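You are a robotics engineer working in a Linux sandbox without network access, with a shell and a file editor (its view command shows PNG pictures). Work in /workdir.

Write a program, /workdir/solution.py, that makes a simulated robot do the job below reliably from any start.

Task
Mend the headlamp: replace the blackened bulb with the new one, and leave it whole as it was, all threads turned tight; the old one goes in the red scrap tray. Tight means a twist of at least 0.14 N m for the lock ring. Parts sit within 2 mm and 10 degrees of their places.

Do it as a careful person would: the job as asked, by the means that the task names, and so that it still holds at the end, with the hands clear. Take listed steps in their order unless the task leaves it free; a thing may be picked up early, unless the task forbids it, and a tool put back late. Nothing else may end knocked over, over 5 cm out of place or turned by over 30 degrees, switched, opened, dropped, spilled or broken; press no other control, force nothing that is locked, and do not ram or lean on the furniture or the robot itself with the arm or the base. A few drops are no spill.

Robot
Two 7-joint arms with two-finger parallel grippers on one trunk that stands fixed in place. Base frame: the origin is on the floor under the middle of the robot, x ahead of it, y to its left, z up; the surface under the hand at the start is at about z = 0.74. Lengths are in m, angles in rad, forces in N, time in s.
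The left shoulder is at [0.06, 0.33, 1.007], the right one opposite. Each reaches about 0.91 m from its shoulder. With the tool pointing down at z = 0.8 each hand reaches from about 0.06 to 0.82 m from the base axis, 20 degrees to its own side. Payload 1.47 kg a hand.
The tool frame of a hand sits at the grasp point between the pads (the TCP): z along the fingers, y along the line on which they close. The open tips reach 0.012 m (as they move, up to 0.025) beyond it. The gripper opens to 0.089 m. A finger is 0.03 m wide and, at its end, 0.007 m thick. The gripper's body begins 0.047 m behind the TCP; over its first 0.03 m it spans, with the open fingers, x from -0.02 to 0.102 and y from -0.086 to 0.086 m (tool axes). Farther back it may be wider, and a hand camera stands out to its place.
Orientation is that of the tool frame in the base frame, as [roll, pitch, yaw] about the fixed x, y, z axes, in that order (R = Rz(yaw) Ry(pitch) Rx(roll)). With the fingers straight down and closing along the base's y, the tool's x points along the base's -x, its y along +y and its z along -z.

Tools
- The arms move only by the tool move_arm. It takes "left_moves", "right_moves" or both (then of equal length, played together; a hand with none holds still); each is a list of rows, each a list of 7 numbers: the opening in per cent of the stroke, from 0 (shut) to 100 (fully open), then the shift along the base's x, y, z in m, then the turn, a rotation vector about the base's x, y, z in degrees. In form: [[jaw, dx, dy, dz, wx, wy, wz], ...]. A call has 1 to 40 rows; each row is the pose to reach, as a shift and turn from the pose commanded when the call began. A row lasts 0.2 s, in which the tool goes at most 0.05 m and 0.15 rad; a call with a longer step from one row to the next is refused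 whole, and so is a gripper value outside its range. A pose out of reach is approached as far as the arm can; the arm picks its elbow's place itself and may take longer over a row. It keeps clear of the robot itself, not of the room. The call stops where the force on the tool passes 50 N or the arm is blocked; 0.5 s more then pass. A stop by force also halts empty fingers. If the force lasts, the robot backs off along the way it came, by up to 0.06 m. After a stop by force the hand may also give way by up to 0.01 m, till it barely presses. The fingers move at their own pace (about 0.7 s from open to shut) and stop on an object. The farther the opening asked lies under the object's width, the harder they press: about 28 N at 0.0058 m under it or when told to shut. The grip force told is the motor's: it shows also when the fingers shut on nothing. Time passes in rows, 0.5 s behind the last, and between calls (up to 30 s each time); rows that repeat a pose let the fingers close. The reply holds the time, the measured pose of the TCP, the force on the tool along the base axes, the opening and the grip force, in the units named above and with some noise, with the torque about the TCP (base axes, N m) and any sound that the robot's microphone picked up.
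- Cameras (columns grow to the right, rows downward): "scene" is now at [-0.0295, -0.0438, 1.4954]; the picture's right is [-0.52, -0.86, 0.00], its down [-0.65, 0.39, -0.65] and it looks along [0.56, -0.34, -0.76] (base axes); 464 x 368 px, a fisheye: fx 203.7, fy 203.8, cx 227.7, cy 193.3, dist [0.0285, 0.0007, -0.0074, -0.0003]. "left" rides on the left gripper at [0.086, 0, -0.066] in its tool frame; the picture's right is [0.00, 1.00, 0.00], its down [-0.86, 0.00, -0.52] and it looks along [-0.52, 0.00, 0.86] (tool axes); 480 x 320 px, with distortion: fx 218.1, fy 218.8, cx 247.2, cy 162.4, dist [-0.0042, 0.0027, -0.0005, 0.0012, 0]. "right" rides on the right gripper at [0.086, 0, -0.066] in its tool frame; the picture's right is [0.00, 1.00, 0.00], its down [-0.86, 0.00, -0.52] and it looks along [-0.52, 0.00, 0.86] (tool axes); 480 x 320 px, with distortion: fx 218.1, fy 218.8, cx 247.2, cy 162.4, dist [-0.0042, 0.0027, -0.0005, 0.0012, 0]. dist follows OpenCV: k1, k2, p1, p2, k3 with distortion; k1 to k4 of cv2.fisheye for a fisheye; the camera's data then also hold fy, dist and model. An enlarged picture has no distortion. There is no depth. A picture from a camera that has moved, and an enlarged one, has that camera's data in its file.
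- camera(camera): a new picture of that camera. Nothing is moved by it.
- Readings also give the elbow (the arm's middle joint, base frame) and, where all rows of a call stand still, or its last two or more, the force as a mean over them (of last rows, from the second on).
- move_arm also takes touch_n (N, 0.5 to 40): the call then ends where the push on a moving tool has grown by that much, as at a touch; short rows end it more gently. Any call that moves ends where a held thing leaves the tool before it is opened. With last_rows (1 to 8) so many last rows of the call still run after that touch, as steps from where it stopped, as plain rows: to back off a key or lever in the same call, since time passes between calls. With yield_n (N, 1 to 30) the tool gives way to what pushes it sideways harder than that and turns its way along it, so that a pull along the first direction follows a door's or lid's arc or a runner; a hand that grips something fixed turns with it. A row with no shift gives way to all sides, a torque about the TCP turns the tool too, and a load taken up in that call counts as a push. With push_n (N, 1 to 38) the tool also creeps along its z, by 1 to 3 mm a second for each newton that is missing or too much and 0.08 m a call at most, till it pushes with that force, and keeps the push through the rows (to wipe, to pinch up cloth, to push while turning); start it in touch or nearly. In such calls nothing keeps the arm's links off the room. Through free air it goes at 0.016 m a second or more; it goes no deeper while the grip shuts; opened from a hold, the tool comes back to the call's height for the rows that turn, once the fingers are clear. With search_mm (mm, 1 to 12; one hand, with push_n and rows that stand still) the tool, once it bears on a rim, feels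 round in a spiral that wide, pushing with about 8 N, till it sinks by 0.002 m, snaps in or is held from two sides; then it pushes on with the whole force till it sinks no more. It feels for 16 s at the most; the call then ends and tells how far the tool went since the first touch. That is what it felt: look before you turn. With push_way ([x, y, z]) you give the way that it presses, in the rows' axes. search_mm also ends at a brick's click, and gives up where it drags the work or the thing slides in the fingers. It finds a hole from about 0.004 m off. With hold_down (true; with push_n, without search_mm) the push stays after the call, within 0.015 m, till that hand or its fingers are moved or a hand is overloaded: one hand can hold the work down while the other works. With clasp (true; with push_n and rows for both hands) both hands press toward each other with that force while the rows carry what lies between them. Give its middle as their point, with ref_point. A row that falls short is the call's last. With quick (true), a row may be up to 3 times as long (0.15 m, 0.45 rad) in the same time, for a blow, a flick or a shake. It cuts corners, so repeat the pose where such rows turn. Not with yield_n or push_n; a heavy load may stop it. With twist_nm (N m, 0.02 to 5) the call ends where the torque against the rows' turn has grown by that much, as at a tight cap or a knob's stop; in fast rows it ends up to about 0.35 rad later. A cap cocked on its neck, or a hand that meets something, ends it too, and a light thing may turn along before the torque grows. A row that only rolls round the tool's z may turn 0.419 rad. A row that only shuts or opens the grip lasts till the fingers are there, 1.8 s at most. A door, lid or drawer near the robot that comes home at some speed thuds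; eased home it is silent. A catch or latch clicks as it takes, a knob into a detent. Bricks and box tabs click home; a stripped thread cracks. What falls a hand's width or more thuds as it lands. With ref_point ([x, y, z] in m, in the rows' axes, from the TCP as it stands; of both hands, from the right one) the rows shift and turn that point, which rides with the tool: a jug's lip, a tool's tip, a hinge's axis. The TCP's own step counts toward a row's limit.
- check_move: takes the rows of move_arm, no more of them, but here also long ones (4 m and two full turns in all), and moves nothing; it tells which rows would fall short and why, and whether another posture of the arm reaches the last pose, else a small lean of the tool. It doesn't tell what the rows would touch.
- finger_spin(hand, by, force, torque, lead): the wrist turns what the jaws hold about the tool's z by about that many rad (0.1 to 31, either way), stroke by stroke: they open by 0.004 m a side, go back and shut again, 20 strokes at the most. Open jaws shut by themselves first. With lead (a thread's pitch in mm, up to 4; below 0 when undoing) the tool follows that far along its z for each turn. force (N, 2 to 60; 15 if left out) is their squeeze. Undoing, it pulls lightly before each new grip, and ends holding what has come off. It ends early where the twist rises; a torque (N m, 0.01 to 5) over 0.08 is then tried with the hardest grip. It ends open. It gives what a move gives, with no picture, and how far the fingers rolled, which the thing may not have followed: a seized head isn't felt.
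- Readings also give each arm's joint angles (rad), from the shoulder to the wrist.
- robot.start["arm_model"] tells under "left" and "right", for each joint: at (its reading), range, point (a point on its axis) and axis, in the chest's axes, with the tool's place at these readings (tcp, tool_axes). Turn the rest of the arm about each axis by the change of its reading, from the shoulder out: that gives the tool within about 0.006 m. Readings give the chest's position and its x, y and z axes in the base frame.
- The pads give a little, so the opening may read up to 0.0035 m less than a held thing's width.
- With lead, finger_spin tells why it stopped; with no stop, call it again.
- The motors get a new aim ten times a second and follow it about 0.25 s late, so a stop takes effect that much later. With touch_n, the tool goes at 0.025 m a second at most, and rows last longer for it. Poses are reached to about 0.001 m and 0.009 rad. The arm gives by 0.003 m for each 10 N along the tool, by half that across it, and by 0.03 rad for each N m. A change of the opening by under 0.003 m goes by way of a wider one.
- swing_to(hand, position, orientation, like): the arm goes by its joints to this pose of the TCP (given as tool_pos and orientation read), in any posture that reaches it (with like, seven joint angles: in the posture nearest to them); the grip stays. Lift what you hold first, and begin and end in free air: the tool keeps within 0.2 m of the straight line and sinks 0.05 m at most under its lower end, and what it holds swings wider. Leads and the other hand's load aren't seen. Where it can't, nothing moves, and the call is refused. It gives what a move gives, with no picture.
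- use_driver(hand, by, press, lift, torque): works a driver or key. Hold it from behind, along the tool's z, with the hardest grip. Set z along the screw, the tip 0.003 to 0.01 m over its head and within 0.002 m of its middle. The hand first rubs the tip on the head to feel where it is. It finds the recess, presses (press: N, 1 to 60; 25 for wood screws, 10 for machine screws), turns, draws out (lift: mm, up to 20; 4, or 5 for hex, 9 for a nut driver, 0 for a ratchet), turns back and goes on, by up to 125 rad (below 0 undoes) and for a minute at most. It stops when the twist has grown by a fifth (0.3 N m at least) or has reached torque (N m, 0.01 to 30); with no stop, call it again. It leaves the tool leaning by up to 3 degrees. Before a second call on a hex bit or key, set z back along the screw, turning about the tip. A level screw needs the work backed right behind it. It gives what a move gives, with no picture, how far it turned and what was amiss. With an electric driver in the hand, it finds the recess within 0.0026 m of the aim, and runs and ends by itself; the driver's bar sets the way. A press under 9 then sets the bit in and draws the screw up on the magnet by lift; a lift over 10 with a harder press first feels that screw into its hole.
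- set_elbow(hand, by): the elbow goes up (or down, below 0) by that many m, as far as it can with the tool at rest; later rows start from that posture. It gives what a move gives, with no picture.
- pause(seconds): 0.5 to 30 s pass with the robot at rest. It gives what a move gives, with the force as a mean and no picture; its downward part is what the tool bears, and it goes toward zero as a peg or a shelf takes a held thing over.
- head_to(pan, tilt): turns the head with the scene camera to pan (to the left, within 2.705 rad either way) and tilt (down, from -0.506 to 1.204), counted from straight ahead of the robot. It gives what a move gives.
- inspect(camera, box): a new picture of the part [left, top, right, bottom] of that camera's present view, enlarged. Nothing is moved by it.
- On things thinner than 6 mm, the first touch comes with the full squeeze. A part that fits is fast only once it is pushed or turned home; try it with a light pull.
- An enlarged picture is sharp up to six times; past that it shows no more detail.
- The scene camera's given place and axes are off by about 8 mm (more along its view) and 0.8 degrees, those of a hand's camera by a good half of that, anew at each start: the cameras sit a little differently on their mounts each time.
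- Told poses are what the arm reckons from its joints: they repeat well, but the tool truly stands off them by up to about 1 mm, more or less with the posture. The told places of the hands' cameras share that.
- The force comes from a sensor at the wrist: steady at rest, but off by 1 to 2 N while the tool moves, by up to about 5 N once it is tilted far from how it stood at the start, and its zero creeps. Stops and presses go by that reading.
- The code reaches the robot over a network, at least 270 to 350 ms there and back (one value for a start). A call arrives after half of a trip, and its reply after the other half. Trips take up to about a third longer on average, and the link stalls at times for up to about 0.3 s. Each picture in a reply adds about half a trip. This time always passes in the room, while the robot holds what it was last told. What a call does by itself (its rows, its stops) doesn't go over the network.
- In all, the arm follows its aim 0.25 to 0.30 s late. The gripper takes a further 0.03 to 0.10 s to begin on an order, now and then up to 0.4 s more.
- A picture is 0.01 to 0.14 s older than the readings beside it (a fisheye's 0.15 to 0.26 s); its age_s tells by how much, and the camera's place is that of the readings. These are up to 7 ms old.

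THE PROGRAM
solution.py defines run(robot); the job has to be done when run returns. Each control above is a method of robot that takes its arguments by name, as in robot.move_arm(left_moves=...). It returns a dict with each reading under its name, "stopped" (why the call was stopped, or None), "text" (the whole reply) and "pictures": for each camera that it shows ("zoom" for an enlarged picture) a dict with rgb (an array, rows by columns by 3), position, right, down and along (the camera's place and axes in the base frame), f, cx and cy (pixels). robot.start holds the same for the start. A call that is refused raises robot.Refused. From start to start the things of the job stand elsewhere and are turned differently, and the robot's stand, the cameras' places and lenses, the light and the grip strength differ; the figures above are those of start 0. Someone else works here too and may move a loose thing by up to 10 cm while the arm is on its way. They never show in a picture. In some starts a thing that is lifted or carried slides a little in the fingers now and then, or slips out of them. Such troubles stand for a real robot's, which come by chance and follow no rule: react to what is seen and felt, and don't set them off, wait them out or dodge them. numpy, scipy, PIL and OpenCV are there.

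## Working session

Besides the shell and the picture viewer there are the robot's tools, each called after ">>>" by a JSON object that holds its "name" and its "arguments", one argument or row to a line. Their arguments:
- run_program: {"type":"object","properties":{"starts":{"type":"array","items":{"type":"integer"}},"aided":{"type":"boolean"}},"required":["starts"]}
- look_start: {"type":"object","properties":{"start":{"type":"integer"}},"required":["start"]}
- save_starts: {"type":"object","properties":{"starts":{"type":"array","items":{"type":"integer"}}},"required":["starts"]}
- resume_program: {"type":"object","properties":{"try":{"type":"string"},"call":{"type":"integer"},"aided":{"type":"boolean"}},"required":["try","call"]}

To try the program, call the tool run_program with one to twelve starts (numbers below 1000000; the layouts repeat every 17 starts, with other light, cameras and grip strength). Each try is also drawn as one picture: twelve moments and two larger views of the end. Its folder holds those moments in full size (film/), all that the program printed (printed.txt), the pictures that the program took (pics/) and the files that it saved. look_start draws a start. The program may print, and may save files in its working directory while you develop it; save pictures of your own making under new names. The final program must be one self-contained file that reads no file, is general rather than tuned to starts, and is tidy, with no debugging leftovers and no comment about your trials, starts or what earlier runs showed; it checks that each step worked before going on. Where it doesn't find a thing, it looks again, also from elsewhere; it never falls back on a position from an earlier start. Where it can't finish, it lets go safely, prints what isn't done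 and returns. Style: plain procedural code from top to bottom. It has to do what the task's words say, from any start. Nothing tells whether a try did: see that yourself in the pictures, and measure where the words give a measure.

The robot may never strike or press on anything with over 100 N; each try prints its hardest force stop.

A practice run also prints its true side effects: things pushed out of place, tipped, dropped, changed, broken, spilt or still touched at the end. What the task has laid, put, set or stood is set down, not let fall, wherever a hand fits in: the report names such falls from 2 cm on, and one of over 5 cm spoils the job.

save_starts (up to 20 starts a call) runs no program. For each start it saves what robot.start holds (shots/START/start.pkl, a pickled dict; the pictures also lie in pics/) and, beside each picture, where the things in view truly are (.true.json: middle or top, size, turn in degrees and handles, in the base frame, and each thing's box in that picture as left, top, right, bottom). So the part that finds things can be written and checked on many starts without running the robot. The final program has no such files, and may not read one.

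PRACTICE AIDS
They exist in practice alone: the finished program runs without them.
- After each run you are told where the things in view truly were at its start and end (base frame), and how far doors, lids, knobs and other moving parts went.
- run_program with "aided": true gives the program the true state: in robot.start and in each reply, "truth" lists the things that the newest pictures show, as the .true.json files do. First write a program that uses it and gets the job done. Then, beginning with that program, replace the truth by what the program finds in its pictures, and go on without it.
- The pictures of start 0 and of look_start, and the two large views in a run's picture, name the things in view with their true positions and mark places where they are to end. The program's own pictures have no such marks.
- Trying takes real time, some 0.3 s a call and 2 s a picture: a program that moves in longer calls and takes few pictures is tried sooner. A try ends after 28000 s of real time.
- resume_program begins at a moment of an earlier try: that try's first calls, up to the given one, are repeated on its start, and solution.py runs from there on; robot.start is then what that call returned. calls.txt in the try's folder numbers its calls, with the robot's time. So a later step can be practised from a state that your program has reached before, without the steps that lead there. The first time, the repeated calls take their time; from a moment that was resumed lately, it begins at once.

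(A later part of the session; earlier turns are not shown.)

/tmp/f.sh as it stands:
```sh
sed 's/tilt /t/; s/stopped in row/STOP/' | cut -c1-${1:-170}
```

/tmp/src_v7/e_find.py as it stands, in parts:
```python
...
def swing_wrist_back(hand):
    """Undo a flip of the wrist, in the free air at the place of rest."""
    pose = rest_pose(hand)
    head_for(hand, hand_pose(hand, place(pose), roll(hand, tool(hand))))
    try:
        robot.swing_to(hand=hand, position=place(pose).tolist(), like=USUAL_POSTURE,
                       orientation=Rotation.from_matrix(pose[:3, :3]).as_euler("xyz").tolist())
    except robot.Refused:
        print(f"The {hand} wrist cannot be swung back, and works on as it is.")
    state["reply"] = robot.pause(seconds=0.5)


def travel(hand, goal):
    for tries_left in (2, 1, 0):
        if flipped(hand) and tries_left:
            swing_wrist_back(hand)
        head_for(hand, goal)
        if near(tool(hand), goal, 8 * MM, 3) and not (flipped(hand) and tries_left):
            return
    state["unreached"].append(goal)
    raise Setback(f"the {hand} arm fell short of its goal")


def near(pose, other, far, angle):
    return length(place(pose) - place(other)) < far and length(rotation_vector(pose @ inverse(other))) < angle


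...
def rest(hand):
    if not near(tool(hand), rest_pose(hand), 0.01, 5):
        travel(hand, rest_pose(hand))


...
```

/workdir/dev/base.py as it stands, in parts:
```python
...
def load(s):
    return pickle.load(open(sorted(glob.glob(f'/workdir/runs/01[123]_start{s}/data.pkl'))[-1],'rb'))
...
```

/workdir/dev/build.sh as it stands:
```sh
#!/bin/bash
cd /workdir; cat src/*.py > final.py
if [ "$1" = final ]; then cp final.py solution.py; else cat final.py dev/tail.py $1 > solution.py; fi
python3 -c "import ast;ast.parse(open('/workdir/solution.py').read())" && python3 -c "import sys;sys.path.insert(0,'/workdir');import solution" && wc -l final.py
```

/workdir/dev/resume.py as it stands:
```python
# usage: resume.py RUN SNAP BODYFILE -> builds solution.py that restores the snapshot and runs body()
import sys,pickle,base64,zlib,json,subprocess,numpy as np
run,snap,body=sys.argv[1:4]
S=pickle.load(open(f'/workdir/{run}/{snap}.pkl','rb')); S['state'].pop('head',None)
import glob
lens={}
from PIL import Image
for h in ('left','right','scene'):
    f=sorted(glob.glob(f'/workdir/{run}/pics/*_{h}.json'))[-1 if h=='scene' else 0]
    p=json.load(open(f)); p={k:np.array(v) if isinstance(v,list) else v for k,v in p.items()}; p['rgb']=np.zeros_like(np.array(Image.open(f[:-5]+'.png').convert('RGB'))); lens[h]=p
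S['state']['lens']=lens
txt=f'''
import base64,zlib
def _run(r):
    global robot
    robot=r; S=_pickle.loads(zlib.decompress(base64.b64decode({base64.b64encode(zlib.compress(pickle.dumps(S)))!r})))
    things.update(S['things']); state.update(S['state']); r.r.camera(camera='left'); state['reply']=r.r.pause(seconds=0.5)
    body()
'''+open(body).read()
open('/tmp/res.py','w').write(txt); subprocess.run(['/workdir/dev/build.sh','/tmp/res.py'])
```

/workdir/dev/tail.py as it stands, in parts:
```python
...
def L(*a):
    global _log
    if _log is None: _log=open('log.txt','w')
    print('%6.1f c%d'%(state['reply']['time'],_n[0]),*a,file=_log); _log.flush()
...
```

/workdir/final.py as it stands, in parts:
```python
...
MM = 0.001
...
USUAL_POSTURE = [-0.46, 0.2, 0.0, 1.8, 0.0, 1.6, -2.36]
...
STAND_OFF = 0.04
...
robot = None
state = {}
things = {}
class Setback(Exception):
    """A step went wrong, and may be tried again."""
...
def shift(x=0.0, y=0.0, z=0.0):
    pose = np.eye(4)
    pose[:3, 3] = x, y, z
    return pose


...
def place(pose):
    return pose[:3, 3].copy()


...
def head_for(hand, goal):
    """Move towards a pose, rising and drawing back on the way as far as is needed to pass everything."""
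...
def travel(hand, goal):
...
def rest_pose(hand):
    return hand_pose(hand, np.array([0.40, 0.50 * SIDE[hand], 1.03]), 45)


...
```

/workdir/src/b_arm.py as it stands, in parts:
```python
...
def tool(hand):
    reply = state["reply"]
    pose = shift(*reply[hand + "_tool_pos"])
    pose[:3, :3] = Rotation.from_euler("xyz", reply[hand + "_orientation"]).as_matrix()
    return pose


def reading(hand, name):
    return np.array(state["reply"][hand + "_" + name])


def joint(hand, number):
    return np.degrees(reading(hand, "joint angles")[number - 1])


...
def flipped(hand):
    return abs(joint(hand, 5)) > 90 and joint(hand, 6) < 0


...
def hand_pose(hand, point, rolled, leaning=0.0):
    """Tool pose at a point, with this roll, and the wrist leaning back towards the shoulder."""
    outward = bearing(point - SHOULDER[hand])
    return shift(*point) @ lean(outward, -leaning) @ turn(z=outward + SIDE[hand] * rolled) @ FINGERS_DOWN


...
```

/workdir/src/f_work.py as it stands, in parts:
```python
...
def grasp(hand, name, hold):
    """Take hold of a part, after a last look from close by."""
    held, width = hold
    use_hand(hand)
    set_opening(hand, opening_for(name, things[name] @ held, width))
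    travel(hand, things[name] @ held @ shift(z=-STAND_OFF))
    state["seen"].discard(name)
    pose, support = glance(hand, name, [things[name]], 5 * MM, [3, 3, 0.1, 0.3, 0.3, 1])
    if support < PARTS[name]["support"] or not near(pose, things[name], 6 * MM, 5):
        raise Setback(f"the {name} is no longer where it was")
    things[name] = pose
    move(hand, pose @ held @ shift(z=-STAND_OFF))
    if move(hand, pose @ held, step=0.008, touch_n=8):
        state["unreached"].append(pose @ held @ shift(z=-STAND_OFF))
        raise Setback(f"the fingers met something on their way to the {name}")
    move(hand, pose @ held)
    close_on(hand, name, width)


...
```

```bash
cd /workdir; head -c 600 runs/043_start22/calls.txt | head -5; sed -n '310,316p;383,387p' runs/043_start22/calls.txt | cut -c1-150; grep -n "c3[0-9] \|c2[0-9] \|c4[0-5] " runs/043_start22/log.txt | /tmp/f.sh 170 | head -40; cat runs/043_start22/printed.txt | head -20
```

```text
1 1.2 s set_elbow
2 4.9 s move_arm
3 6.5 s set_elbow
4 7.9 s set_elbow
5 11.6 s move_arm
310 836.0 s move_arm
311 837.2 s set_elbow
312 838.5 s pause
313 843.3 s move_arm
314 845.0 s pause
315 849.1 s move_arm
316 850.3 s set_elbow
383 969.1 s set_elbow
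384 970.4 s pause
385 975.6 s swing_to
386 977.0 s pause
387 981.5 s move_arm
31: 769.8 c22     l 16  [479.8  78.4 887. ] t0.4@151 yaw 115.2 q3 12 q5 -2 q6 51 q7 -32 roll 146 st 431 w 88.8 F [ 0.1  0.2 -0.5] Mz -0.020   
32: 775.0 c25     l 16  [431.1  81.7 861.5] t0.1@109 yaw 18.9 q3 19 q5 -2 q6 45 q7 -126 roll 53 st 384 w 88.8 F [-0.3 -0.1 -0.8] Mz -0.010   
33: 775.0 c27 LOCATE body 206 3 [477.6  91.  754.8] t78.9@177 yaw 2.4 sup 0.47  9.8s
34: 775.0 c27 LOCATE bulb 60 3 [477.6  91.  754.7] t79.3@177 yaw 120.0 sup 0.51  8.2s
35: 775.0 c27 > plan new bulb
36: 775.0 c27   plan left tool [451.8  95.5 773.5] t27.0@153 yaw 2.2 slant 55 w 18 goal [660.2 -49.3 854.6] tilt 0.0@0 yaw 179.9 6.0s
37: 775.0 c27 > grasp left new bulb
38: 801.9 c28     l 2  [431.2  81.7 861.5] t0.1@109 yaw 18.9 q3 19 q5 -2 q6 45 q7 -126 roll 53 st 384 w 25.6 F [-0.3  0.  -0.6] Mz -0.010   
39: 804.8 c29     l 9  [436.  103.8 809. ] t27.0@153 yaw 2.1 q3 -16 q5 -74 q6 -5 q7 -82 roll 33 st 260 w 25.6 F [-0.2  0.4 -0.4] Mz -0.010   
40: 804.8 c30 LOCATE bulb 1 1 [477.8  90.5 754.7] t79.1@177 yaw 119.8 sup 0.44 moved [ 0.2 -0.6  0. ] [-0.1  0.2 -0.4] 0.3s
41: 807.2 c31     l 3  [436.  103.9 808.9] t27.0@152 yaw 2.3 q3 -15 q5 -71 q6 -6 q7 -85 roll 33 st 260 w 25.6 F [-0.5  0.2 -0.6] Mz 0.010   
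42: 810.0 c32     l 7 {'touch_n': 8} [452.3  95.1 774.3] t26.7@152 yaw 1.6 q3 -4 q5 -116 q6 -5 q7 -40 roll 33 st 282 w 25.6 F [-0.4 -0.3  0. ] Mz 0.040   
43: 811.5 c33     l 3  [452.2  95.4 773.2] t27.1@152 yaw 1.6 q3 -1 q5 -119 q6 -4 q7 -37 roll 32 st 281 w 25.6 F [-0.2  0.2 -0.7] Mz 0.010   
44: 813.0 c34     l 2  [452.1  95.3 773.2] t27.1@152 yaw 1.6 q3 -1 q5 -119 q6 -4 q7 -37 roll 32 st 281 w 17.9 F [-0.6 -0.2 -0.5] Mz 0.030   
45: 813.0 c34 > lift left 20
46: 815.7 c35     l 9 {'touch_n': 20} [451.7  95.5 785. ] t27.1@152 yaw 1.6 q3 -10 q5 -111 q6 -6 q7 -45 roll 32 st 279 w 17.9 F [-0.7 -0.5 -0.6] Mz 0.060   
47: 817.8 c36     l 6  [452.4  94.6 831.1] t27.1@153 yaw 2.0 q3 -63 q5 -117 q6 -23 q7 -31 roll 33 st 278 w 17.9 F [-0.3  0.1 -0.8] Mz 0.010   
48: 822.3 c37     l 18  [ 399.9  500.4 1030.7] t0.2@-30 yaw 59.5 q3 -87 q5 -147 q6 -83 q7 1 roll 33 st 408 w 17.9 F [-0.5 -0.2 -0.6] Mz -0.010   
49: 823.9 c38     l 0 {'hand': 'left', 'by': 0.2} [ 399.5  500.6 1030.5] t0.2@-30 yaw 59.5 q3 -61 q5 -164 q6 -78 q7 17 roll 33 st 407 w 17.9 F [-0.4  0.  -0.7] Mz -0.010 
50: 825.2 c39     l 0 {'seconds': 0.5} [ 399.6  500.4 1030.3] t0.2@-30 yaw 59.5 q3 -61 q5 -164 q6 -78 q7 17 roll 33 st 407 w 17.9 F [-0.1 -0.1 -0.6] Mz -0.010   
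51: 826.9 c41     l 0 {'seconds': 0.5} [ 399.6  500.4 1030.3] t0.2@-30 yaw 59.5 q3 -61 q5 -164 q6 -78 q7 17 roll 33 st 407 w 17.9 F [-0.2  0.  -0.5] Mz -0.010   
52: 831.7 c42     l 22  [558.8 161.3 985.9] t35.0@70 yaw 65.6 q3 32 q5 -173 q6 -94 q7 81 roll 84 st 508 w 17.9 F [-0.5  0.1 -0.5] Mz 0.020   SHORT
53: 832.8 c43     l 0 {'hand': 'left', 'by': 0.2} [558.7 161.5 986.1] t35.0@70 yaw 65.6 q3 32 q5 -173 q6 -94 q7 81 roll 84 st 508 w 17.9 F [-0.1  0.  -0.8] Mz -0.020   
54: 834.2 c44     l 0 {'seconds': 0.5} [558.7 161.5 986.1] t35.0@70 yaw 65.6 q3 32 q5 -173 q6 -94 q7 81 roll 84 st 508 w 17.9 F [-0.2  0.1 -0.5] Mz -0.020   
55: 836.0 c45     l 10  [561.4 154.4 984.3] t36.1@71 yaw 66.2 q3 32 q5 -172 q6 -96 q7 82 roll 85 st 509 w 17.9 F [-0.1  0.1 -0.7] Mz -0.010   SHORT
The left wrist cannot be swung back, and works on as it is.
The left wrist cannot be swung back, and works on as it is.
Setback: the left arm fell short of its goal
The left wrist cannot be swung back, and works on as it is.
The left wrist cannot be swung back, and works on as it is.
Setback: the left arm fell short of its goal
The left wrist cannot be swung back, and works on as it is.
The left wrist cannot be swung back, and works on as it is.
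The left wrist cannot be swung back, and works on as it is.
The left wrist cannot be swung back, and works on as it is.
Setback: the left arm fell short of its goal
The left wrist cannot be swung back, and works on as it is.
The left wrist cannot be swung back, and works on as it is.
```

```bash
cd /workdir; cat > /tmp/body.py <<'E'
def body():
    state.setdefault("bulb has fallen",True); state["upset"]=False; state["unreached"]=[]
    state["opening"]["left"]=0.0; state["held"]="new bulb"; state["hand"]="left"; state["in hand"]=shift(z=0.01)
    hand="left"
    L('joints',np.degrees(reading(hand,'joint angles')))
    def sw(pose,like):
        try:
            robot.swing_to(hand=hand, position=place(pose).tolist(), like=like,
                       orientation=Rotation.from_matrix(pose[:3, :3]).as_euler("xyz").tolist())
        except robot.Refused as e:
            L('refused',str(e)[:300]); return False
        state["reply"] = robot.pause(seconds=0.5)
        L('joints',np.degrees(reading(hand,'joint angles')))
        return True
    for leaning,pt in ((40,(0.55,0.55,1.05)),(60,(0.62,0.58,1.10)),(75,(0.66,0.6,1.15))):
        pose=hand_pose(hand,np.array(pt),45,leaning)
        head_for(hand,pose)
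        L('leaning',leaning,'joints',np.degrees(reading(hand,'joint angles')))
        if sw(rest_pose(hand),USUAL_POSTURE) or sw(pose,USUAL_POSTURE): break
    travel(hand,rest_pose(hand))
    L('joints',np.degrees(reading(hand,'joint angles')))
E
python3 dev/resume.py runs/043_start22 snap_027 /tmp/body.py
```

```text
Traceback (most recent call last):
  File "/workdir/dev/resume.py", line 9, in <module>
    f=sorted(glob.glob(f'/workdir/{run}/pics/*_{h}.json'))[-1 if h=='scene' else 0]
      ~~~~~~~~~~~~~~~~~~~~~~~~~~~~~~~~~~~~~~~~~~~~~~~~~~~~^^^^^^^^^^^^^^^^^^^^^^^^^
IndexError: list index out of range
```

>>> {"name": "resume_program", "arguments": {
  "try": "043_start22",
  "call": 314
}}

```text
start 22: the program crashed; ended at 842 s after 0 calls; force stops 0; side effects: hl bulb is still touched; picture: runs/044_start22/film.png
truly, at the start (base frame, m): new bulb middle [0.704, 0.083, 0.775], turned 157.0 degrees; rubber boot middle [0.66, -0.05, 0.859], turned -90.0 degrees; scrap top [0.66, -0.32, 0.744], turned -90.0 degrees; yellow marked input gear middle [0.34, 0.09, 0.748], turned -102.0 degrees; bulb block middle [0.7, 0.2, 0.765], turned -90.0 degrees
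truly, at the end (base frame, m): new bulb middle [0.388, 0.525, 0.996], turned -36.0 degrees; lock ring middle [0.537, -0.214, 0.747], turned -112.0 degrees; rubber boot middle [0.421, 0.023, 0.766], turned -105.0 degrees; blackened bulb middle [0.666, -0.325, 0.76], turned 172.0 degrees; scrap top [0.66, -0.32, 0.744], turned -90.0 degrees; red scrap tray middle [0.66, -0.32, 0.755], turned -90.0 degrees
Traceback (most recent call last):
  File "solution.py", line 1500, in run
    try: _run(_R(r))
         ~~~~^^^^^^^
  File "solution.py", line 1434, in run
    state["mount"] = {hand: inverse(tool(hand)) @ told_camera(state["lens"][hand]) for hand in SIDE}
                                                              ~~~~~~~~~~~~~^^^^^^
KeyError: 'left'
```

```bash
cd /workdir; python3 dev/resume.py runs/038_start22 $(ls runs/038_start22 | grep snap | tail -1 | sed 's/.pkl//') /tmp/body.py && echo built
```

```text
1441 final.py
built
```

>>> {"name": "resume_program", "arguments": {
  "try": "043_start22",
  "call": 314
}}

```text
start 22: the program ran to its end; ended at 864 s after 18 calls; force stops 0; side effects: hl bulb is still touched; picture: runs/045_start22/film.png
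truly, at the start (base frame, m): new bulb middle [0.704, 0.083, 0.775], turned 157.0 degrees; rubber boot middle [0.66, -0.05, 0.859], turned -90.0 degrees; scrap top [0.66, -0.32, 0.744], turned -90.0 degrees; yellow marked input gear middle [0.34, 0.09, 0.748], turned -102.0 degrees; bulb block middle [0.7, 0.2, 0.765], turned -90.0 degrees
truly, at the end (base frame, m): new bulb middle [0.405, 0.523, 0.995], turned -76.0 degrees; lock ring middle [0.537, -0.214, 0.747], turned -112.0 degrees; rubber boot middle [0.421, 0.023, 0.766], turned -105.0 degrees; blackened bulb middle [0.666, -0.325, 0.76], turned 172.0 degrees; scrap top [0.66, -0.32, 0.744], turned -90.0 degrees; red scrap tray middle [0.66, -0.32, 0.755], turned -90.0 degrees
The left wrist cannot be swung back, and works on as it is.
The left wrist cannot be swung back, and works on as it is.
```

```bash
cd /workdir; grep -v END runs/045_start22/log.txt | /tmp/f.sh 330; grep -h "joint" -A0 runs/034_*/log.txt | head -3; python3 - <<'E'
import pickle
S=pickle.load(open('/workdir/shots/0/start.pkl','rb'))
import numpy as np
for j in S['arm_model']['left']['joints'] if 'joints' in S['arm_model']['left'] else S['arm_model']['left']: print(j)
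E
```

```text
 844.3 c0 joints [  -9.8   11.3  -20.4   93.4 -176.5  -76.    81.2]
 848.0 c1     l 14  [ 550.   550.1 1050.4] t40.0@-156 yaw 69.6 q3 -16 q5 -176 q6 -37 q7 42 roll 45 st 369 w 17.9 F [-0.2  0.4 -1. ] Mz -0.020   
 848.0 c1 leaning 40 joints [ -10.4    6.8  -15.6   96.8 -175.9  -36.7   42. ]
 848.0 c2 refused it found no way there; nothing moved
 848.0 c3 refused it found no way there; nothing moved
 850.8 c4     l 6  [ 619.8  580.2 1099.8] t60.0@-156 yaw 68.9 q3 -14 q5 -169 q6 -17 q7 34 roll 45 st 391 w 17.9 F [-0.7  0.2 -0.8] Mz -0.010   
 850.8 c4 leaning 60 joints [ -13.3    6.7  -13.7   96.9 -168.8  -16.7   34. ]
 850.8 c5 refused it found no way there; nothing moved
 850.8 c6 refused it found no way there; nothing moved
 853.4 c7     l 5  [ 660.6  599.4 1150. ] t75.2@-156 yaw 69.1 q3 24 q5 -166 q6 -1 q7 28 roll 45 st 421 w 17.9 F [-0.4 -0.2 -1. ] Mz 0.040   
 853.4 c7 leaning 75 joints [ -48.6    7.6   23.6   97.  -166.4   -0.9   28.2]
 853.4 c8 refused it found no way there; nothing moved
 853.4 c9 refused it found no way there; nothing moved
 858.1 c10     l 14  [ 399.3  499.9 1030. ] t0.1@-125 yaw 71.3 q3 -42 q5 -171 q6 -76 q7 36 roll 45 st 406 w 17.9 F [-0.3 -0.1 -0.9] Mz -0.010   
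 859.2 c11     l 0 {'hand': 'left', 'by': 0.2} [ 399.4  500.  1030. ] t0.1@-125 yaw 71.3 q3 -42 q5 -171 q6 -76 q7 36 roll 45 st 406 w 17.9 F [-0.1 -0.3 -0.5] Mz -0.020   
 860.6 c12     l 0 {'seconds': 0.5} [ 399.4  500.  1030. ] t0.1@-125 yaw 71.3 q3 -42 q5 -171 q6 -76 q7 36 roll 45 st 406 w 17.9 F [-0.3 -0.4 -0.6] Mz -0.020   
 862.3 c14     l 0 {'seconds': 0.5} [ 399.4  500.  1030. ] t0.1@-125 yaw 71.3 q3 -42 q5 -171 q6 -76 q7 36 roll 45 st 406 w 17.9 F [ 0.  -0.4 -0.7] Mz -0.020   
 864.0 c16     l 0 {'seconds': 0.5} [ 399.4  500.  1030. ] t0.1@-125 yaw 71.3 q3 -42 q5 -171 q6 -76 q7 36 roll 45 st 406 w 17.9 F [-0.3 -0.2 -0.8] Mz -0.020   
 864.0 c16 joints [   7.7   13.   -41.6   94.1 -171.2  -76.2   36. ]
at
range
point
axis
slides
tcp
tool_axes
```

```bash
cd /workdir; grep -n "like" -B1 runs/042_start22/log.txt runs/034_*/log.txt runs/043_start22/log.txt runs/038_*/log.txt runs/037_*/log.txt | sed 's/{.*}//' | /tmp/f.sh 200 | head -30; python3 - <<'E'
import pickle, numpy as np
S=pickle.load(open('/workdir/shots/0/start.pkl','rb'))
m=S['arm_model']['left']
print(np.degrees(m['range']).round(0)); print(np.round(m['point'],3)); print(np.round(m['axis'],2))
E
```

```text
runs/042_start22/log.txt-3- 732.1 c3     l 0  [ 399.6  499.7 1030.2] t0.2@-36 yaw 122.4 q3 118 q5 -164 q6 -78 q7 80 roll 96 st 407 w 17.9 F [-0.3 -0.2 -0.9] Mz -0.010   
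runs/042_start22/log.txt:4: 738.7 c14     l 0  [ 699.7  500.7 1200.2] t80.0@-165 yaw -165.0 q3 86 q5 -55 q6 -42 q7 84 roll 180 st 437 w 17.9 F [-0.1 -0.3 -1.1] Mz 0.100   
--
runs/034_start50/log.txt-37- 582.7 c26     l 0  [ 399.9  500.  1029.8] t0.1@-11 yaw 78.9 q3 -44 q5 -170 q6 -76 q7 43 roll 52 st 407 w 70.5 F [-0.2 -0.3  0.3] Mz 0.000   
runs/034_start50/log.txt:38: 588.4 c27     l 0  [ 400.   499.7 1029.5] t0.1@-18 yaw 71.6 q3 -2 q5 -1 q6 73 q7 -134 roll 45 st 407 w 70.5 F [-0.2 -0.4 -0.1] Mz 0.010   
--
runs/043_start22/log.txt-139- 970.4 c124     l 0  [ 399.8  499.6 1030.2] t0.3@-125 yaw 59.9 q3 -61 q5 -165 q6 -77 q7 19 roll 33 st 406 w 33.5 F [-0.1 -0.1 -0.4] Mz -0.030   
runs/043_start22/log.txt:140: 975.6 c125     l 0  [ 400.1  499.7 1030. ] t0.2@-130 yaw 71.5 q3 -2 q5 -1 q6 73 q7 -134 roll 45 st 406 w 33.5 F [-0.1 -0.3 -0.4] Mz -0.030   
--
runs/043_start22/log.txt-221-1135.2 c202     l 0  [ 399.3  500.  1030. ] t0.0@-53 yaw -142.9 q3 -67 q5 -162 q6 -78 q7 172 roll 191 st 406 w 33.5 F [ 0.   0.1 -0.3] Mz -0.020   
runs/043_start22/log.txt:222:1142.7 c203     l 0  [ 400.6  499.8 1029.8] t0.4@-54 yaw 71.6 q3 -2 q5 -1 q6 73 q7 -134 roll 45 st 407 w 33.5 F [-0.2  0.2 -0.5] Mz -0.030   
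[[-175.  175.]
 [-116.  118.]
 [-175.  175.]
 [  -3.  181.]
 [-175.  175.]
 [ -95.  178.]
 [-175.  175.]]
[[0.06  0.33  0.   ]
 [0.06  0.33  0.   ]
 [0.068 0.326 0.293]
 [0.112 0.297 0.291]
 [0.395 0.11  0.383]
 [0.395 0.11  0.383]
 [0.458 0.068 0.286]]
[[ 0.    0.   -1.  ]
 [ 0.45  0.89  0.  ]
 [-0.03  0.01 -1.  ]
 [ 0.55  0.83 -0.  ]
 [-0.83  0.55 -0.04]
 [ 0.55  0.83 -0.  ]
 [ 0.   -0.    1.  ]]
```

```bash
cd /workdir; for r in runs/03[1-9]_*; do python3 - $r <<'E'
import sys,re
L=open(sys.argv[1]+'/log.txt').read().split('\n')
q=[(int(m.group(2)),int(m.group(1)),l.split()[1]) for l in L for m in [re.search(r'q5 (-?\d+) q6 (-?\d+)',l)] if m]
if q and min(q)[0]<20: print(sys.argv[1],min(q))
E
done
```

```text
runs/034_start50 (-76, -170, 'c24')
runs/035_start57 (19, 43, 'c140')
runs/035_start77 (10, 7, 'c192')
runs/036_start1 (3, 8, 'c102')
runs/036_start11 (18, 25, 'c167')
runs/036_start12 (0, -5, 'c118')
runs/036_start2 (3, 38, 'c474')
runs/036_start3 (17, 29, 'c143')
runs/036_start4 (13, 13, 'c154')
runs/036_start5 (15, 13, 'c47')
runs/036_start6 (-53, -45, 'c209')
runs/036_start8 (16, 0, 'c241')
runs/037_start11 (16, 8, 'c160')
runs/037_start12 (19, 46, 'c145')
runs/037_start14 (3, 56, 'c309')
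runs/037_start15 (-36, -57, 'c236')
runs/037_start16 (17, 37, 'c167')
runs/037_start20 (7, -19, 'c305')
runs/037_start3 (18, 42, 'c162')
runs/037_start5 (9, 16, 'c202')
runs/037_start8 (12, 9, 'c156')
runs/038_start15 (-59, -3, 'c412')
runs/038_start19 (-71, 10, 'c332')
runs/038_start21 (6, 76, 'c363')
runs/038_start22 (-83, -144, 'c266')
runs/038_start23 (3, 23, 'c190')
runs/038_start24 (16, -43, 'c374')
runs/038_start25 (8, -1, 'c249')
runs/038_start29 (-66, 20, 'c311')
runs/038_start30 (-10, 134, 'c186')
runs/038_start5 (16, 13, 'c47')
runs/039_start111 (4, 26, 'c50')
runs/039_start72 (17, 34, 'c146')
runs/039_start94 (-16, 40, 'c42')
```

```bash
cd /workdir; grep -E " c(3[6-9]|4[0-6]) " runs/039_start94/log.txt | /tmp/f.sh 150;  echo; grep -E " c(4[6-9]|5[0-2]) " runs/039_start111/log.txt | /tmp/f.sh 150; echo;  grep -E " c(18[7-9]|19[0-4]) " runs/035_start77/log.txt | /tmp/f.sh 150
```

```text
  50.2 c38 > examine new bulb True
  57.4 c39     l 17  [716.3 253.  866.7] t30.1@176 yaw 45.3 q3 -5 q5 3 q6 12 q7 -130 roll 52 st 473 w 88.8 F [-0.1 -0.3  0.5] Mz 0.020   
  63.1 c42     l 19  [749.6 273.6 867.1] t48.1@177 yaw 142.0 q3 11 q5 40 q6 -16 q7 -74 roll 147 st 458 w 88.8 F [-0.1 -0.1  0.1] Mz -0.010   
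  65.5 c45     l 3  [733.8 275.2 886.8] t48.1@177 yaw 142.0 q3 11 q5 41 q6 -15 q7 -74 roll 147 st 442 w 88.8 F [ 0.3 -0.2  0.2] Mz 0.010   
  70.6 c46     l 21  [786.7 309.1 886.8] t11.9@177 yaw -123.4 q3 -45 q5 41 q6 64 q7 41 roll 238 st 611 w 88.8 F [0.3 0.  0.1] Mz -0.020   

  65.9 c46     l 17  [739.9 271.3 873.8] t38.8@176 yaw 141.0 q3 -20 q5 49 q6 6 q7 -73 roll 146 st 468 w 88.7 F [ 0.4  0.  -0.3] Mz -0.010   
  68.5 c49     l 4  [708.  273.8 913.9] t38.8@176 yaw 140.8 q3 -27 q5 44 q6 7 q7 -68 roll 146 st 439 w 88.7 F [-0.2  0.3 -0.6] Mz -0.030   
  69.9 c50     l 0 {'hand': 'left', 'by': 0.2} [708.  274.2 913.7] t38.8@176 yaw 140.9 q3 -16 q5 26 q6 4 q7 -55 roll 146 st 440 w 88.7 F [-0.1  0.  -0
  71.2 c51     l 0 {'seconds': 0.5} [708.1 273.8 913.9] t38.8@176 yaw 140.8 q3 -16 q5 26 q6 4 q7 -55 roll 146 st 439 w 88.7 F [-0.3  0.  -0.7] Mz 0.00
  76.0 c52     l 20  [765.2 306.1 913.5] t11.8@177 yaw -123.2 q3 -38 q5 32 q6 62 q7 43 roll 239 st 595 w 88.7 F [-0.1  0.1  0.1] Mz -0.010   

 449.1 c187     l 3  [431.5  29.5 832.4] t15.5@121 yaw 120.2 q3 19 q5 10 q6 20 q7 -31 roll 159 st 346 w 17.7 F [ 0.4 -1.   0.5] Mz 0.010   
 449.1 c187 > measure_in_hand left
 449.1 c188 LOCATE bulb 4 1 [424.3  42.2 811.2] t79.4@-60 yaw -120.0 sup 0.58 moved [-0.3  0.3 -1.1] [ 0.2  0.2 -0.4] 5.5s
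 449.1 c188   in hand [ 19.7  -0.1 -16.5] t94.9@180 yaw 119.6
 449.1 c188 > lower left
 452.4 c189     l 3  [431.2  29.8 830.2] t16.2@121 yaw 120.1 q3 19 q5 11 q6 19 q7 -32 roll 159 st 342 w 17.7 F [-0.3 -1.1  0.4] Mz 0.030   
 455.2 c190     l 9 {'touch_n': 5} [431.1  29.6 791.4] t15.8@121 yaw 120.0 q3 18 q5 8 q6 12 q7 -31 roll 159 st 341 w 17.7 F [ 0.3 -1.   0. ] Mz 0.010 
 456.6 c191     l 3  [431.3  29.7 791.4] t15.8@121 yaw 120.0 q3 18 q5 8 q6 12 q7 -31 roll 159 st 341 w 17.7 F [ 0.5 -0.7  0.1] Mz 0.000   
 461.0 c192     l 28 {'touch_n': 3} [431.3  29.9 775.8] t15.8@121 yaw 120.0 q3 17 q5 7 q6 10 q7 -30 roll 159 st 341 w 17.7 F [ 0.  -1.1  0.9] Mz 0.020
 461.0 c192   over -0.3
 461.0 c192 > release left
 462.4 c193     l 2  [431.2  29.9 775.7] t15.8@121 yaw 120.0 q3 17 q5 7 q6 10 q7 -30 roll 159 st 341 w 33.6 F [-0.3 -1.1  0.7] Mz 0.030   
 464.4 c194     l 6  [425.9  39.2 813.7] t15.8@121 yaw 120.0 q3 20 q5 11 q6 16 q7 -33 roll 159 st 332 w 33.6 F [ 0.  -0.5  0.4] Mz 0.010   
 464.4 c194 > find new bulb
 464.4 c194 > examine new bulb True
```

```bash
cd /workdir; python3 - <<'E'
p='src/e_find.py'; s=open(p).read()
s=s.replace('''    """Undo a flip of the wrist, in the free air at the place of rest."""''','''    """Undo a flip of the empty hand's wrist, in the free air at the place of rest."""''')
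old=s[s.index('def travel('):s.index('def near(')]
new='''def travel(hand, goal):
    for tries_left in (2, 1, 0):
        may_swing = tries_left and not state["held"]
        if may_swing and flipped(hand):
            swing_wrist_back(hand)
        head_for(hand, goal)
        if near(tool(hand), goal, 8 * MM, 3) and not (may_swing and flipped(hand)):
            return
    state["unreached"].append(goal)
    raise Setback(f"the {hand} arm fell short of its goal")


'''
s=s.replace(old,new)
open(p,'w').write(s)
p='src/f_work.py'; s=open(p).read()
s=s.replace('''    travel(hand, things[name] @ held @ shift(z=-STAND_OFF))
    state["seen"].discard(name)
''','''    travel(hand, things[name] @ held @ shift(z=-STAND_OFF))
    if abs(joint(hand, 6)) < 8:
        state["unreached"].append(tool(hand))
        raise Setback(f"the {hand} wrist is too straight for this grip")
    state["seen"].discard(name)
''')
open(p,'w').write(s)
E
dev/build.sh; (python3 dev/replan.py runs/035_start{77,57} runs/031_start* > /tmp/r1.txt 2>&1 & python3 dev/replan.py $(ls -d runs/035_* | grep -v -E "77|57") > /tmp/r2.txt 2>&1; wait); cat /tmp/r1.txt /tmp/r2.txt | cut -c1-170 | head -70
```

```text
1445 final.py
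035_start77 9 new bulb 
  old n left tool [804.2 285.4 774.8] t16.0@-167 yaw -177.8 slant 95 w 18 goal [424.2  42.2 754.8] t79.0@-60 yaw -120.0 2.5s 
  new left [804. 285. 775.] t16@-167 y-178 goal [410.  50. 755.] t79@180 y120
031_start39 5 new bulb 
  old n left tool [702.7  84.  816.2] t7.7@87 yaw 87.5 slant 8 w 18 goal [659.8 -48.7 854.2] t0.0@0 yaw -179.9 7.7s 
  new right [696.  80. 818.] t16@-171 y7 goal [660. -49. 854.] t0@0 y-180
031_start51 0 new bulb 
  old n right tool [494.7  43.  769.1] t54.5@-99 yaw -95.0 slant 25 w 18 goal [659.7 -48.9 853.3] t0.0@0 yaw -129.9 9.8s 
  new left [495.  44. 773.] t35@-101 y84 goal [660. -49. 853.] t0@0 y-120
031_start60 9 new bulb 
  old n right tool [ 494.5 -129.3  769.5] t54.4@-82 yaw -78.3 slant 25 w 18 goal [660.5  50.8 853.5] t0.0@0 yaw -98.5 4.0s 
  new left [ 491. -127.  774.] t27@-105 y105 goal [660.  51. 853.] t0@0 y-178
035_start62 11 ring 
  old n left tool [499.8  29.9 763.5] t0.0@136 yaw -10.1 slant 0 w 55 goal [659.8 149.9 857.3] t0.0@0 yaw 172.0 7.0s 
  new left [500.  30. 764.] t0@136 y20 goal [660. 150. 857.] t0@0 y172
035_start68 0 new bulb 
  old n right tool [562.2  -4.9 786.5] t14.4@178 yaw -27.2 slant 65 w 37 goal [499.6  70.6 760.7] t79.0@-100 yaw -160.0 31.6s 
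  new right [559.  -3. 786.] t24@167 y-28 goal [491.  81. 761.] t79@160 y100
035_start68 0 new bulb 
  old n right tool [492.9  42.5 769. ] t54.6@-102 yaw -98.3 slant 25 w 18 goal [660.  -50.  852.9] t0.0@0 yaw -129.7 22.0s 
  new left [493.  44. 773.] t35@-104 y81 goal [660. -50. 853.] t0@0 y-120
```

```bash
cd /workdir; cat src/c_see.py src/d_fit.py; awk 'length>120{print FILENAME": "FNR": "length}' src/*.py; python3 -m pyflakes final.py 2>&1 | head
```

```text
# ---------------------------------------------------------------- pictures

def told_camera(picture):
    pose = shift(*picture["position"])
    axes = np.c_[picture["right"], picture["down"], picture["along"]]
    pose[:3, :3] = Rotation.from_matrix(axes).as_matrix()
    return pose


def make_view(picture, camera):
    """An enlarged picture with its camera's pose, ready for measuring."""
    tones = cv2.GaussianBlur(16 * np.sqrt(picture["rgb"].astype(np.float32)), (0, 0), 1.0)
    return {"camera": camera, "f": picture["f"], "centre": np.array([picture["cx"], picture["cy"]]),
            "rgb": picture["rgb"], "tones": tones, "gradients": {}}


def project(view, points):
    local = (np.asarray(points) - view["camera"][:3, 3]) @ view["camera"][:3, :3]
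    return view["centre"] + view["f"] * local[..., :2] / np.maximum(local[..., 2:], 1e-3)


def on_level(view, pixels, height):
    """Where the rays through these pixels meet a level plane."""
    flat = (np.atleast_2d(pixels) - view["centre"]) / view["f"]
    rays = np.c_[flat, np.ones(len(flat))] @ view["camera"][:3, :3].T
    return place(view["camera"]) + rays * (height - view["camera"][2, 3]) / np.minimum(rays[:, 2:], -1e-3)


def sample(image, pixels):
    flat = pixels.reshape(-1, 2).astype(np.float32)
    padded = np.resize(flat, (len(flat) // 1024 + 1, 1024, 2))
    values = cv2.remap(image, padded, None, cv2.INTER_LINEAR).reshape(-1, *image.shape[2:])
    return values[:len(flat)].reshape(*pixels.shape[:-1], *image.shape[2:])


def in_picture(view, pixels):
    return ((pixels > 3) & (pixels < np.array(view["rgb"].shape[1::-1]) - 4)).all(-1)


def hand_view(hand, point, half):
    """Enlarged picture by a hand's camera of what lies within `half` of a point."""
    lens = state["lens"][hand]
    camera = tool(hand) @ state["mount"][hand]
    local = apply(inverse(camera), point)
    size = np.array(lens["rgb"].shape[1::-1])
    extent = size / 2 * min(1.0, 2 * half * lens["f"] / local[2] / size[1])
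    middle = np.clip([lens["cx"], lens["cy"]] + lens["f"] * local[:2] / local[2], extent, size - extent)
    box = np.r_[middle - extent, middle + extent].round().astype(int).tolist()
    return make_view(robot.inspect(camera=hand, box=box)["pictures"]["zoom"], camera)


def head_view(point, zoom):
    """Enlarged picture by the head's camera round a point."""
    lens = state["lens"]["scene"]
    local = apply(inverse(told_camera(lens)), point)
    off_axis = np.arctan2(length(local[:2]), local[2])
    size = np.array(lens["rgb"].shape[1::-1])
    extent = size / 2 / zoom
    middle = [lens["cx"], lens["cy"]] + lens["f"] * off_axis * local[:2] / length(local[:2])
    middle = np.clip(middle, extent, size - extent)
    box = np.r_[middle - extent, middle + extent].round().astype(int).tolist()
    picture = robot.inspect(camera="scene", box=box)["pictures"]["zoom"]
    return make_view(picture, told_camera(picture))




# ---------------------------------------------------------------- shapes

def line(start, end, count):
    """Points along a straight edge, each with the edge's direction."""
    start, end = np.array(start, float), np.array(end, float)
    points = start + (np.arange(count)[:, None] + 0.5) / count * (end - start)
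    return np.c_[points, np.tile((end - start) / length(end - start), (count, 1))]


def circle(radius, height, count=48):
    angle = (np.arange(count) + 0.5) * 2 * np.pi / count
    x, y, zero = np.cos(angle), np.sin(angle), np.zeros(count)
    return np.c_[radius * x, radius * y, zero + height, -y, x, zero]


def carry(pose, edges):
    return np.c_[apply(pose, edges[:, :3]), edges[:, 3:] @ pose[:3, :3].T]


def box_edges(low, high, count):
    corners = grid(*zip(low, high))
    return np.vstack([line(a, b, count) for a in corners for b in corners
                      if (a != b).sum() == 1 and (b - a).sum() > 1.0])


def box_points(low, high):
    return grid(*[np.linspace(a, b, int(np.sqrt(b - a) / 2) + 2) for a, b in zip(low, high)])


def box_distance(points, low, high):
    beyond = np.maximum(np.array(low) - points, points - np.array(high))
    return length(np.maximum(beyond, 0)) + np.minimum(beyond.max(-1), 0)


def solid(profile=(), rings=(), sides=(), boxes=(), slots=(), count=4):
    """A shape, given in mm: a turned profile of (radius, height), with boxes added and slots cut.

    Rings and sides number the profile's corners and stretches that show as edges. A box is
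    (bearing, low corner, high corner), a slot (bearing, half width, depth).
    """
    shape = {"boxes": boxes, "slots": slots, "sides": [profile[k] + profile[k + 1] for k in sides], "field": None}
    if profile:
        corners = np.array(profile, float)
        shape["bottom"] = corners[:, 1].min() - 40
        cells = ((np.vstack([corners, corners[::-1] * [-1, 1]]) - [0, shape["bottom"]]) * 10).round().astype(np.int32)
        filled = cv2.fillPoly(np.zeros(cells.max(0)[::-1] + 400, np.uint8), [cells], 1)
        outer, inner = (cv2.distanceTransform(mask, cv2.DIST_L2, 5) for mask in (1 - filled, filled))
        shape["field"] = (outer - inner + filled) / 10
    edges = [np.zeros((0, 6))] + [circle(*profile[k]) for k in rings]
    edges += [carry(turn(z=angle), box_edges(low, high, count)) for angle, low, high in boxes]
    edges += [carry(turn(z=angle), line([16, y, z], [21.5, y, z], 6))
              for angle, half, depth in slots for y in (-half, half) for z in (0, -depth)]
    edges = np.vstack(edges)
    shape["edges"] = edges[abs(distance(shape, edges[:, :3] * MM)) < 0.2 * MM] * [MM, MM, MM, 1, 1, 1]
    shape["points"] = MM * np.vstack([circle(*corner, 12)[:, :3] for corner in profile]
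                                     + [apply(turn(z=angle), box_points(low, high)) for angle, low, high in boxes])
    return shape


def distance(shape, points):
    """Signed distance of points, given in the shape's frame, from its surface."""
    points = points / MM
    result = np.full(points.shape[:-1], 1000.0)
    if shape["field"] is not None:
        rows, columns = shape["field"].shape
        row = np.clip((points[..., 2] - shape["bottom"]) * 10 + 0.5, 0, rows - 1).astype(int)
        column = np.minimum(length(points[..., :2]) * 10 + 0.5, columns - 1).astype(int)
        result = shape["field"][row, column]
    for angle, low, high in shape["boxes"]:
        result = np.minimum(result, box_distance(points @ turn(z=angle)[:3, :3], low, high))
    for angle, half, depth in shape["slots"]:
        result = np.maximum(result, -box_distance(points @ turn(z=angle)[:3, :3], (0, -half, -depth), (99, half, 99)))
    return result * MM


def outline(shape, pose, view, others=()):
    """The edges of a shape, in its own frame, that a camera sees past it and past other shapes."""
    eye = apply(inverse(pose), place(view["camera"]))
    edges = [shape["edges"]]
    for r0, z0, r1, z1 in np.array(shape["sides"]).reshape(-1, 4) * MM:
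        grazing = np.degrees(np.arccos(np.clip((r0 + (r1 - r0) * (eye[2] - z0) / (z1 - z0)) / length(eye[:2]), -1, 1)))
        edges += [carry(turn(z=bearing(eye) + way * grazing), line([r0, 0, z0], [r1, 0, z1], 10)) for way in (1, -1)]
    edges = np.vstack(edges)
    rays = eye - edges[:, :3]
    steps = 0.5 * MM * 1.22 ** np.arange(26)
    passed = edges[:, None, :3] + steps[:, None] * (rays / length(rays)[:, None])[:, None]
    seen = distance(shape, passed).min(1) > -0.2 * MM
    for other, other_pose in others:
        seen &= distance(other, apply(inverse(other_pose) @ pose, passed)).min(1) > -0.2 * MM
    return edges[seen]


BULB_PROFILE = [(0, 17.75), (7.95, 17.75), (8.95, 16.75), (8.95, 0), (14.8, 0), (14.8, -3.25), (10.9, -3.25),
                (9.45, -12.3), (8, -12.3), (8, -38), (5.5, -44), (0, -46)]
TABS = [(0, 4.0), (112, 3.0), (-112, 3.0)]
BULB_BODY = solid(BULB_PROFILE, rings=(2, 3, 4, 5, 7), sides=(2, 6, 8))
BULB = solid(BULB_PROFILE, rings=(2, 3, 4, 5, 7), sides=(2, 6, 8),
             boxes=[(angle, (14.3, -half, -3.25), (20.5, half, 0)) for angle, half in TABS]
             + [(angle, (5.2, -3.5, 17.75), (6.0, 3.5, 24.75)) for angle in (180, 90, -90)])
SOCKET = solid([(11.4, -30), (11.4, -3.78), (15.4, -3.78), (15.4, 0), (22, 0), (22, -14.3), (27.5, -14.3),
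                (27.5, -21.5), (27.5, -30)], rings=(1, 3, 4, 6), sides=(4,),
               slots=[(angle, half + 0.5, 3.78) for angle, half in TABS])
RING = solid([(11.1, -3), (11.1, 0), (26.4, 0), (27, -1), (27, -15.2), (22.5, -15.2), (22.5, -3)],
             rings=(1, 2, 4, 5), sides=(3,))
BOOT = solid([(0, 51.5), (15.5, 51.5), (15, 49), (15, 34), (31.5, 27), (31.5, 4), (32.4, 4), (32.4, 0), (0, 0)],
             rings=(1, 4, 7), sides=(2, 4))
LAMP = solid([(0, -20.7), (28, -20.7), (48.6, -30.7), (61, -41.7), (79, -69.7), (79, -86.7), (84.5, -86.7),
              (84.5, -96.7), (0, -96.7)], rings=(6,), boxes=[(0, (-95, -95, -113.7), (95, 95, -96.7))], count=16)
TRAY = solid(boxes=[(angle, (half - 4, -across, 0), (half, across, 26))
                    for angle, half, across in ((0, 70, 55), (90, 55, 70), (180, 70, 55), (270, 55, 70))])
FINGER_EDGES = np.vstack([line(np.multiply(a, [1, way, 1]) * MM, np.multiply(b, [1, way, 1]) * MM, 12)
                          for way in (1, -1) for a, b in [
                              ((-8.97, 43.85, 9.83), (9.02, 44.11, 10.34)),
                              ((-13.61, 44.1, 3.47), (-14.68, 44.54, -21.49)),
                              ((16.21, 51.23, 7.48), (15.92, 51.45, -1.52)),
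                              ((15.58, 47.4, 10.29), (15.56, 49.9, 10.31)),
                              ((8.02, 58.28, -4.51), (8.05, 58.37, -21.5))]])


@lru_cache
def gripper(width, fingers_only=False):
    """The hand's shape in the tool frame, at an opening given in mm."""
    pad, tip = width / 2, finger_reach(width * MM) / MM
    finger = [((-15.5, pad, tip - 5), (15.5, pad + 8, tip)), ((-15.5, pad, tip - 40), (15.5, pad + 13.5, tip - 6))]
    body = [((-16, 0, -47), (16, pad + 42, tip - 45)), ((-36, 0, -150), (36, 62, -47))]
    boxes = [(angle, *box) for angle in (0, 180) for box in finger + ([] if fingers_only else body)]
    return solid(boxes=boxes + ([] if fingers_only else [(0, (36, -24, -100), (104, 24, -47))]))


# ---------------------------------------------------------------- fitting shapes to pictures

def project_edges(view, edges):
    """Pixels of edge points, and the unit normals of the edges in the picture."""
    pixels = project(view, edges[..., :3])
    along = project(view, edges[..., :3] + 0.1 * MM * edges[..., 3:]) - pixels
    return pixels, along[..., ::-1] * [1, -1] / (length(along)[..., None] + 1e-9)


def edge_support(view, pixels, normals, blur, contrast=12):
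    """How well the picture has edges with these normals at these pixels, -1 to 1. Few points count for less."""
    if blur not in view["gradients"]:
        tones = cv2.GaussianBlur(view["tones"], (0, 0), blur)
        gx, gy = cv2.Sobel(tones, -1, 1, 0) / 8, cv2.Sobel(tones, -1, 0, 1) / 8
        tensor = np.dstack([(gx * gx).mean(2), (gx * gy).mean(2), (gy * gy).mean(2)])
        view["gradients"][blur] = tensor * np.float32(2 * np.pi * (1 + blur ** 2))
    xx, xy, yy = np.moveaxis(sample(view["gradients"][blur], pixels), -1, 0)
    x, y = np.moveaxis(normals.astype(np.float32), -1, 0)
    across = xx * x ** 2 + xy * (2 * x * y) + yy * y ** 2
    surplus = np.sqrt(np.maximum(across, 0)) - np.sqrt(np.maximum(xx + yy - across, 0))
    return np.tanh(surplus / contrast).sum(-1) / max(pixels.shape[-2], 100)


def match(edges_of, pose, views, half, slack):
    """The shift of a pose at which all pictures together support its edges best, and that support."""
    pixel = length(place(pose) - place(views[0]["camera"])) / views[0]["f"]
    blur = max(1.5, round(half / 14 / pixel))
    steps = span(half / pixel, 1.3 * blur)
    shifts = grid(steps, steps, steps) * pixel
    total = -0.002 * ((shifts / MM / slack[:3]) ** 2).sum(1)
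    for view in views:
        pixels, normals = project_edges(view, carry(pose, edges_of(pose, view)))
        scores = edge_support(view, pixels + grid(steps, steps)[:, None, ::-1], normals, blur)
        offsets = project(view, place(pose) + shifts) - project(view, place(pose))
        total += sample(scores.reshape(len(steps), -1), (offsets - steps[0]) / (1.3 * blur))
    return shifts[total.argmax()], total.max()


def nearest_edges(view, edges, reach):
    """For each edge point, the picture's likeliest edge within `reach` pixels across it."""
    pixels, normals = project_edges(view, edges)
    offsets = span(reach + 1, 0.5)
    across = pixels[:, None] + offsets[:, None] * normals[:, None]
    tones = sum(sample(view["tones"], across + way * normals[:, None, ::-1] * [1, -1]) for way in (-1.5, 0, 1.5)) / 3
    slope = length(tones[:, 2:] - tones[:, :-2])
    before, at, after = slope[:, :-2], slope[:, 1:-1], slope[:, 2:]
    merit = np.sqrt(at) * np.exp(-0.5 * (offsets[2:-2] / reach) ** 2) * (at >= before) * (at >= after)
    best = np.arange(len(edges)), merit.argmax(1)
    offset = offsets[2:-2][best[1]] + 0.25 * (before - after)[best] / np.minimum((before - 2 * at + after)[best], -1e-6)
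    found = (merit[best] > 0) & (at[best] > 2) & in_picture(view, pixels)
    return (pixels + offset[:, None] * normals)[found], normals[found], found


def fit(edges_of, pose, views, moved, slack, wobble=0.4):
    """Refine a pose, first moved by a shift, till its edges lie on those in the pictures.

    Returns it with its support. The slack is how far the pose may well be off: along the base's axes in mm, then about its own. Each
    picture has a small shift of its own, as the arm stands a little off its reading in each posture.
    """
    def varied(change):
        return shift(*(change[:3] + change[6:]) * MM) @ pose @ turn(*change[3:6])

    change = np.r_[moved / MM, np.zeros(3 + 3 * len(views))]
    stiffness = 1 / np.r_[slack, np.full(3 * len(views), wobble)] ** 2
    parts = [np.r_[0:6, 6 + 3 * k:9 + 3 * k] for k in range(len(views))]
    for reach in (6, 4, 3, 2):
        edges = [edges_of(varied(change[part]), view) for view, part in zip(views, parts)]
        matches = [nearest_edges(view, carry(varied(change[part]), own), reach)
                   for view, part, own in zip(views, parts, edges)]
        for _ in range(3):
            curvature, gradient = np.diag(stiffness), stiffness * change
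            for view, part, own, (pixels, normals, found) in zip(views, parts, edges, matches):
                misses = np.array([((project(view, apply(varied(trial), own[found, :3])) - pixels) * normals).sum(1)
                                   for trial in change[part] + 0.01 * np.eye(10, 9, -1)])
                slopes = (misses[1:] - misses[0]) / 0.01
                weighted = 0.5 * slopes / (1 + (misses[0] / max(0.7, reach / 4)) ** 2)
                curvature[np.ix_(part, part)] += weighted @ slopes.T
                gradient[part] += weighted @ misses[0]
            change -= np.linalg.solve(curvature, gradient)
    scores = [edge_support(view, *project_edges(view, carry(varied(change[part]), own)), 0.5)
              for view, part, own in zip(views, parts, edges)]
    return varied(np.r_[change[:6], 0, 0, 0]), np.mean(scores)


def locate(shape, guesses, views, half, slack, others=()):
    """Search the pictures round each guessed pose, and refine the likeliest. Returns pose and support."""
    def edges_of(pose, view):
        return outline(shape, pose, view, others)

    trials = sorted(((guess, *match(edges_of, guess, views, half, slack)) for guess in guesses), key=lambda t: -t[2])
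    fits = [fit(edges_of, guess, views, moved, slack) for guess, moved, _ in trials[:5]]
    fits += [fit(edges_of, pose, views, match(edges_of, pose, views, 3 * MM, slack)[0], slack) for pose, _ in fits]
    return max(fits, key=lambda result: result[1])


def finger_offset(views):
    """Where the open fingers seem to be in the tool frame, in pictures by a camera at its told place."""
    camera = views[0]["camera"]
    shifts = grid(*[span(16 * MM, 1.4 * MM)] * 3, [0], [0], [0])
    scores = sum(edge_support(view, *project_edges(view, FINGER_EDGES + shifts[:, None]), 3, 60) for view in views)
    edges = carry(inverse(camera), FINGER_EDGES)
    pose, support = fit(lambda pose, view: edges, shift(*shifts[scores.argmax(), :3]) @ camera, views,
                        np.zeros(3), [9, 9, 9, 0.6, 0.6, 0.6], wobble=0.01)
    return pose @ inverse(camera), support
src/d_fit.py: 188: 133
src/f_work.py: 46: 121
src/f_work.py: 99: 126
src/f_work.py: 491: 143
python3.13: No module named pyflakes
```

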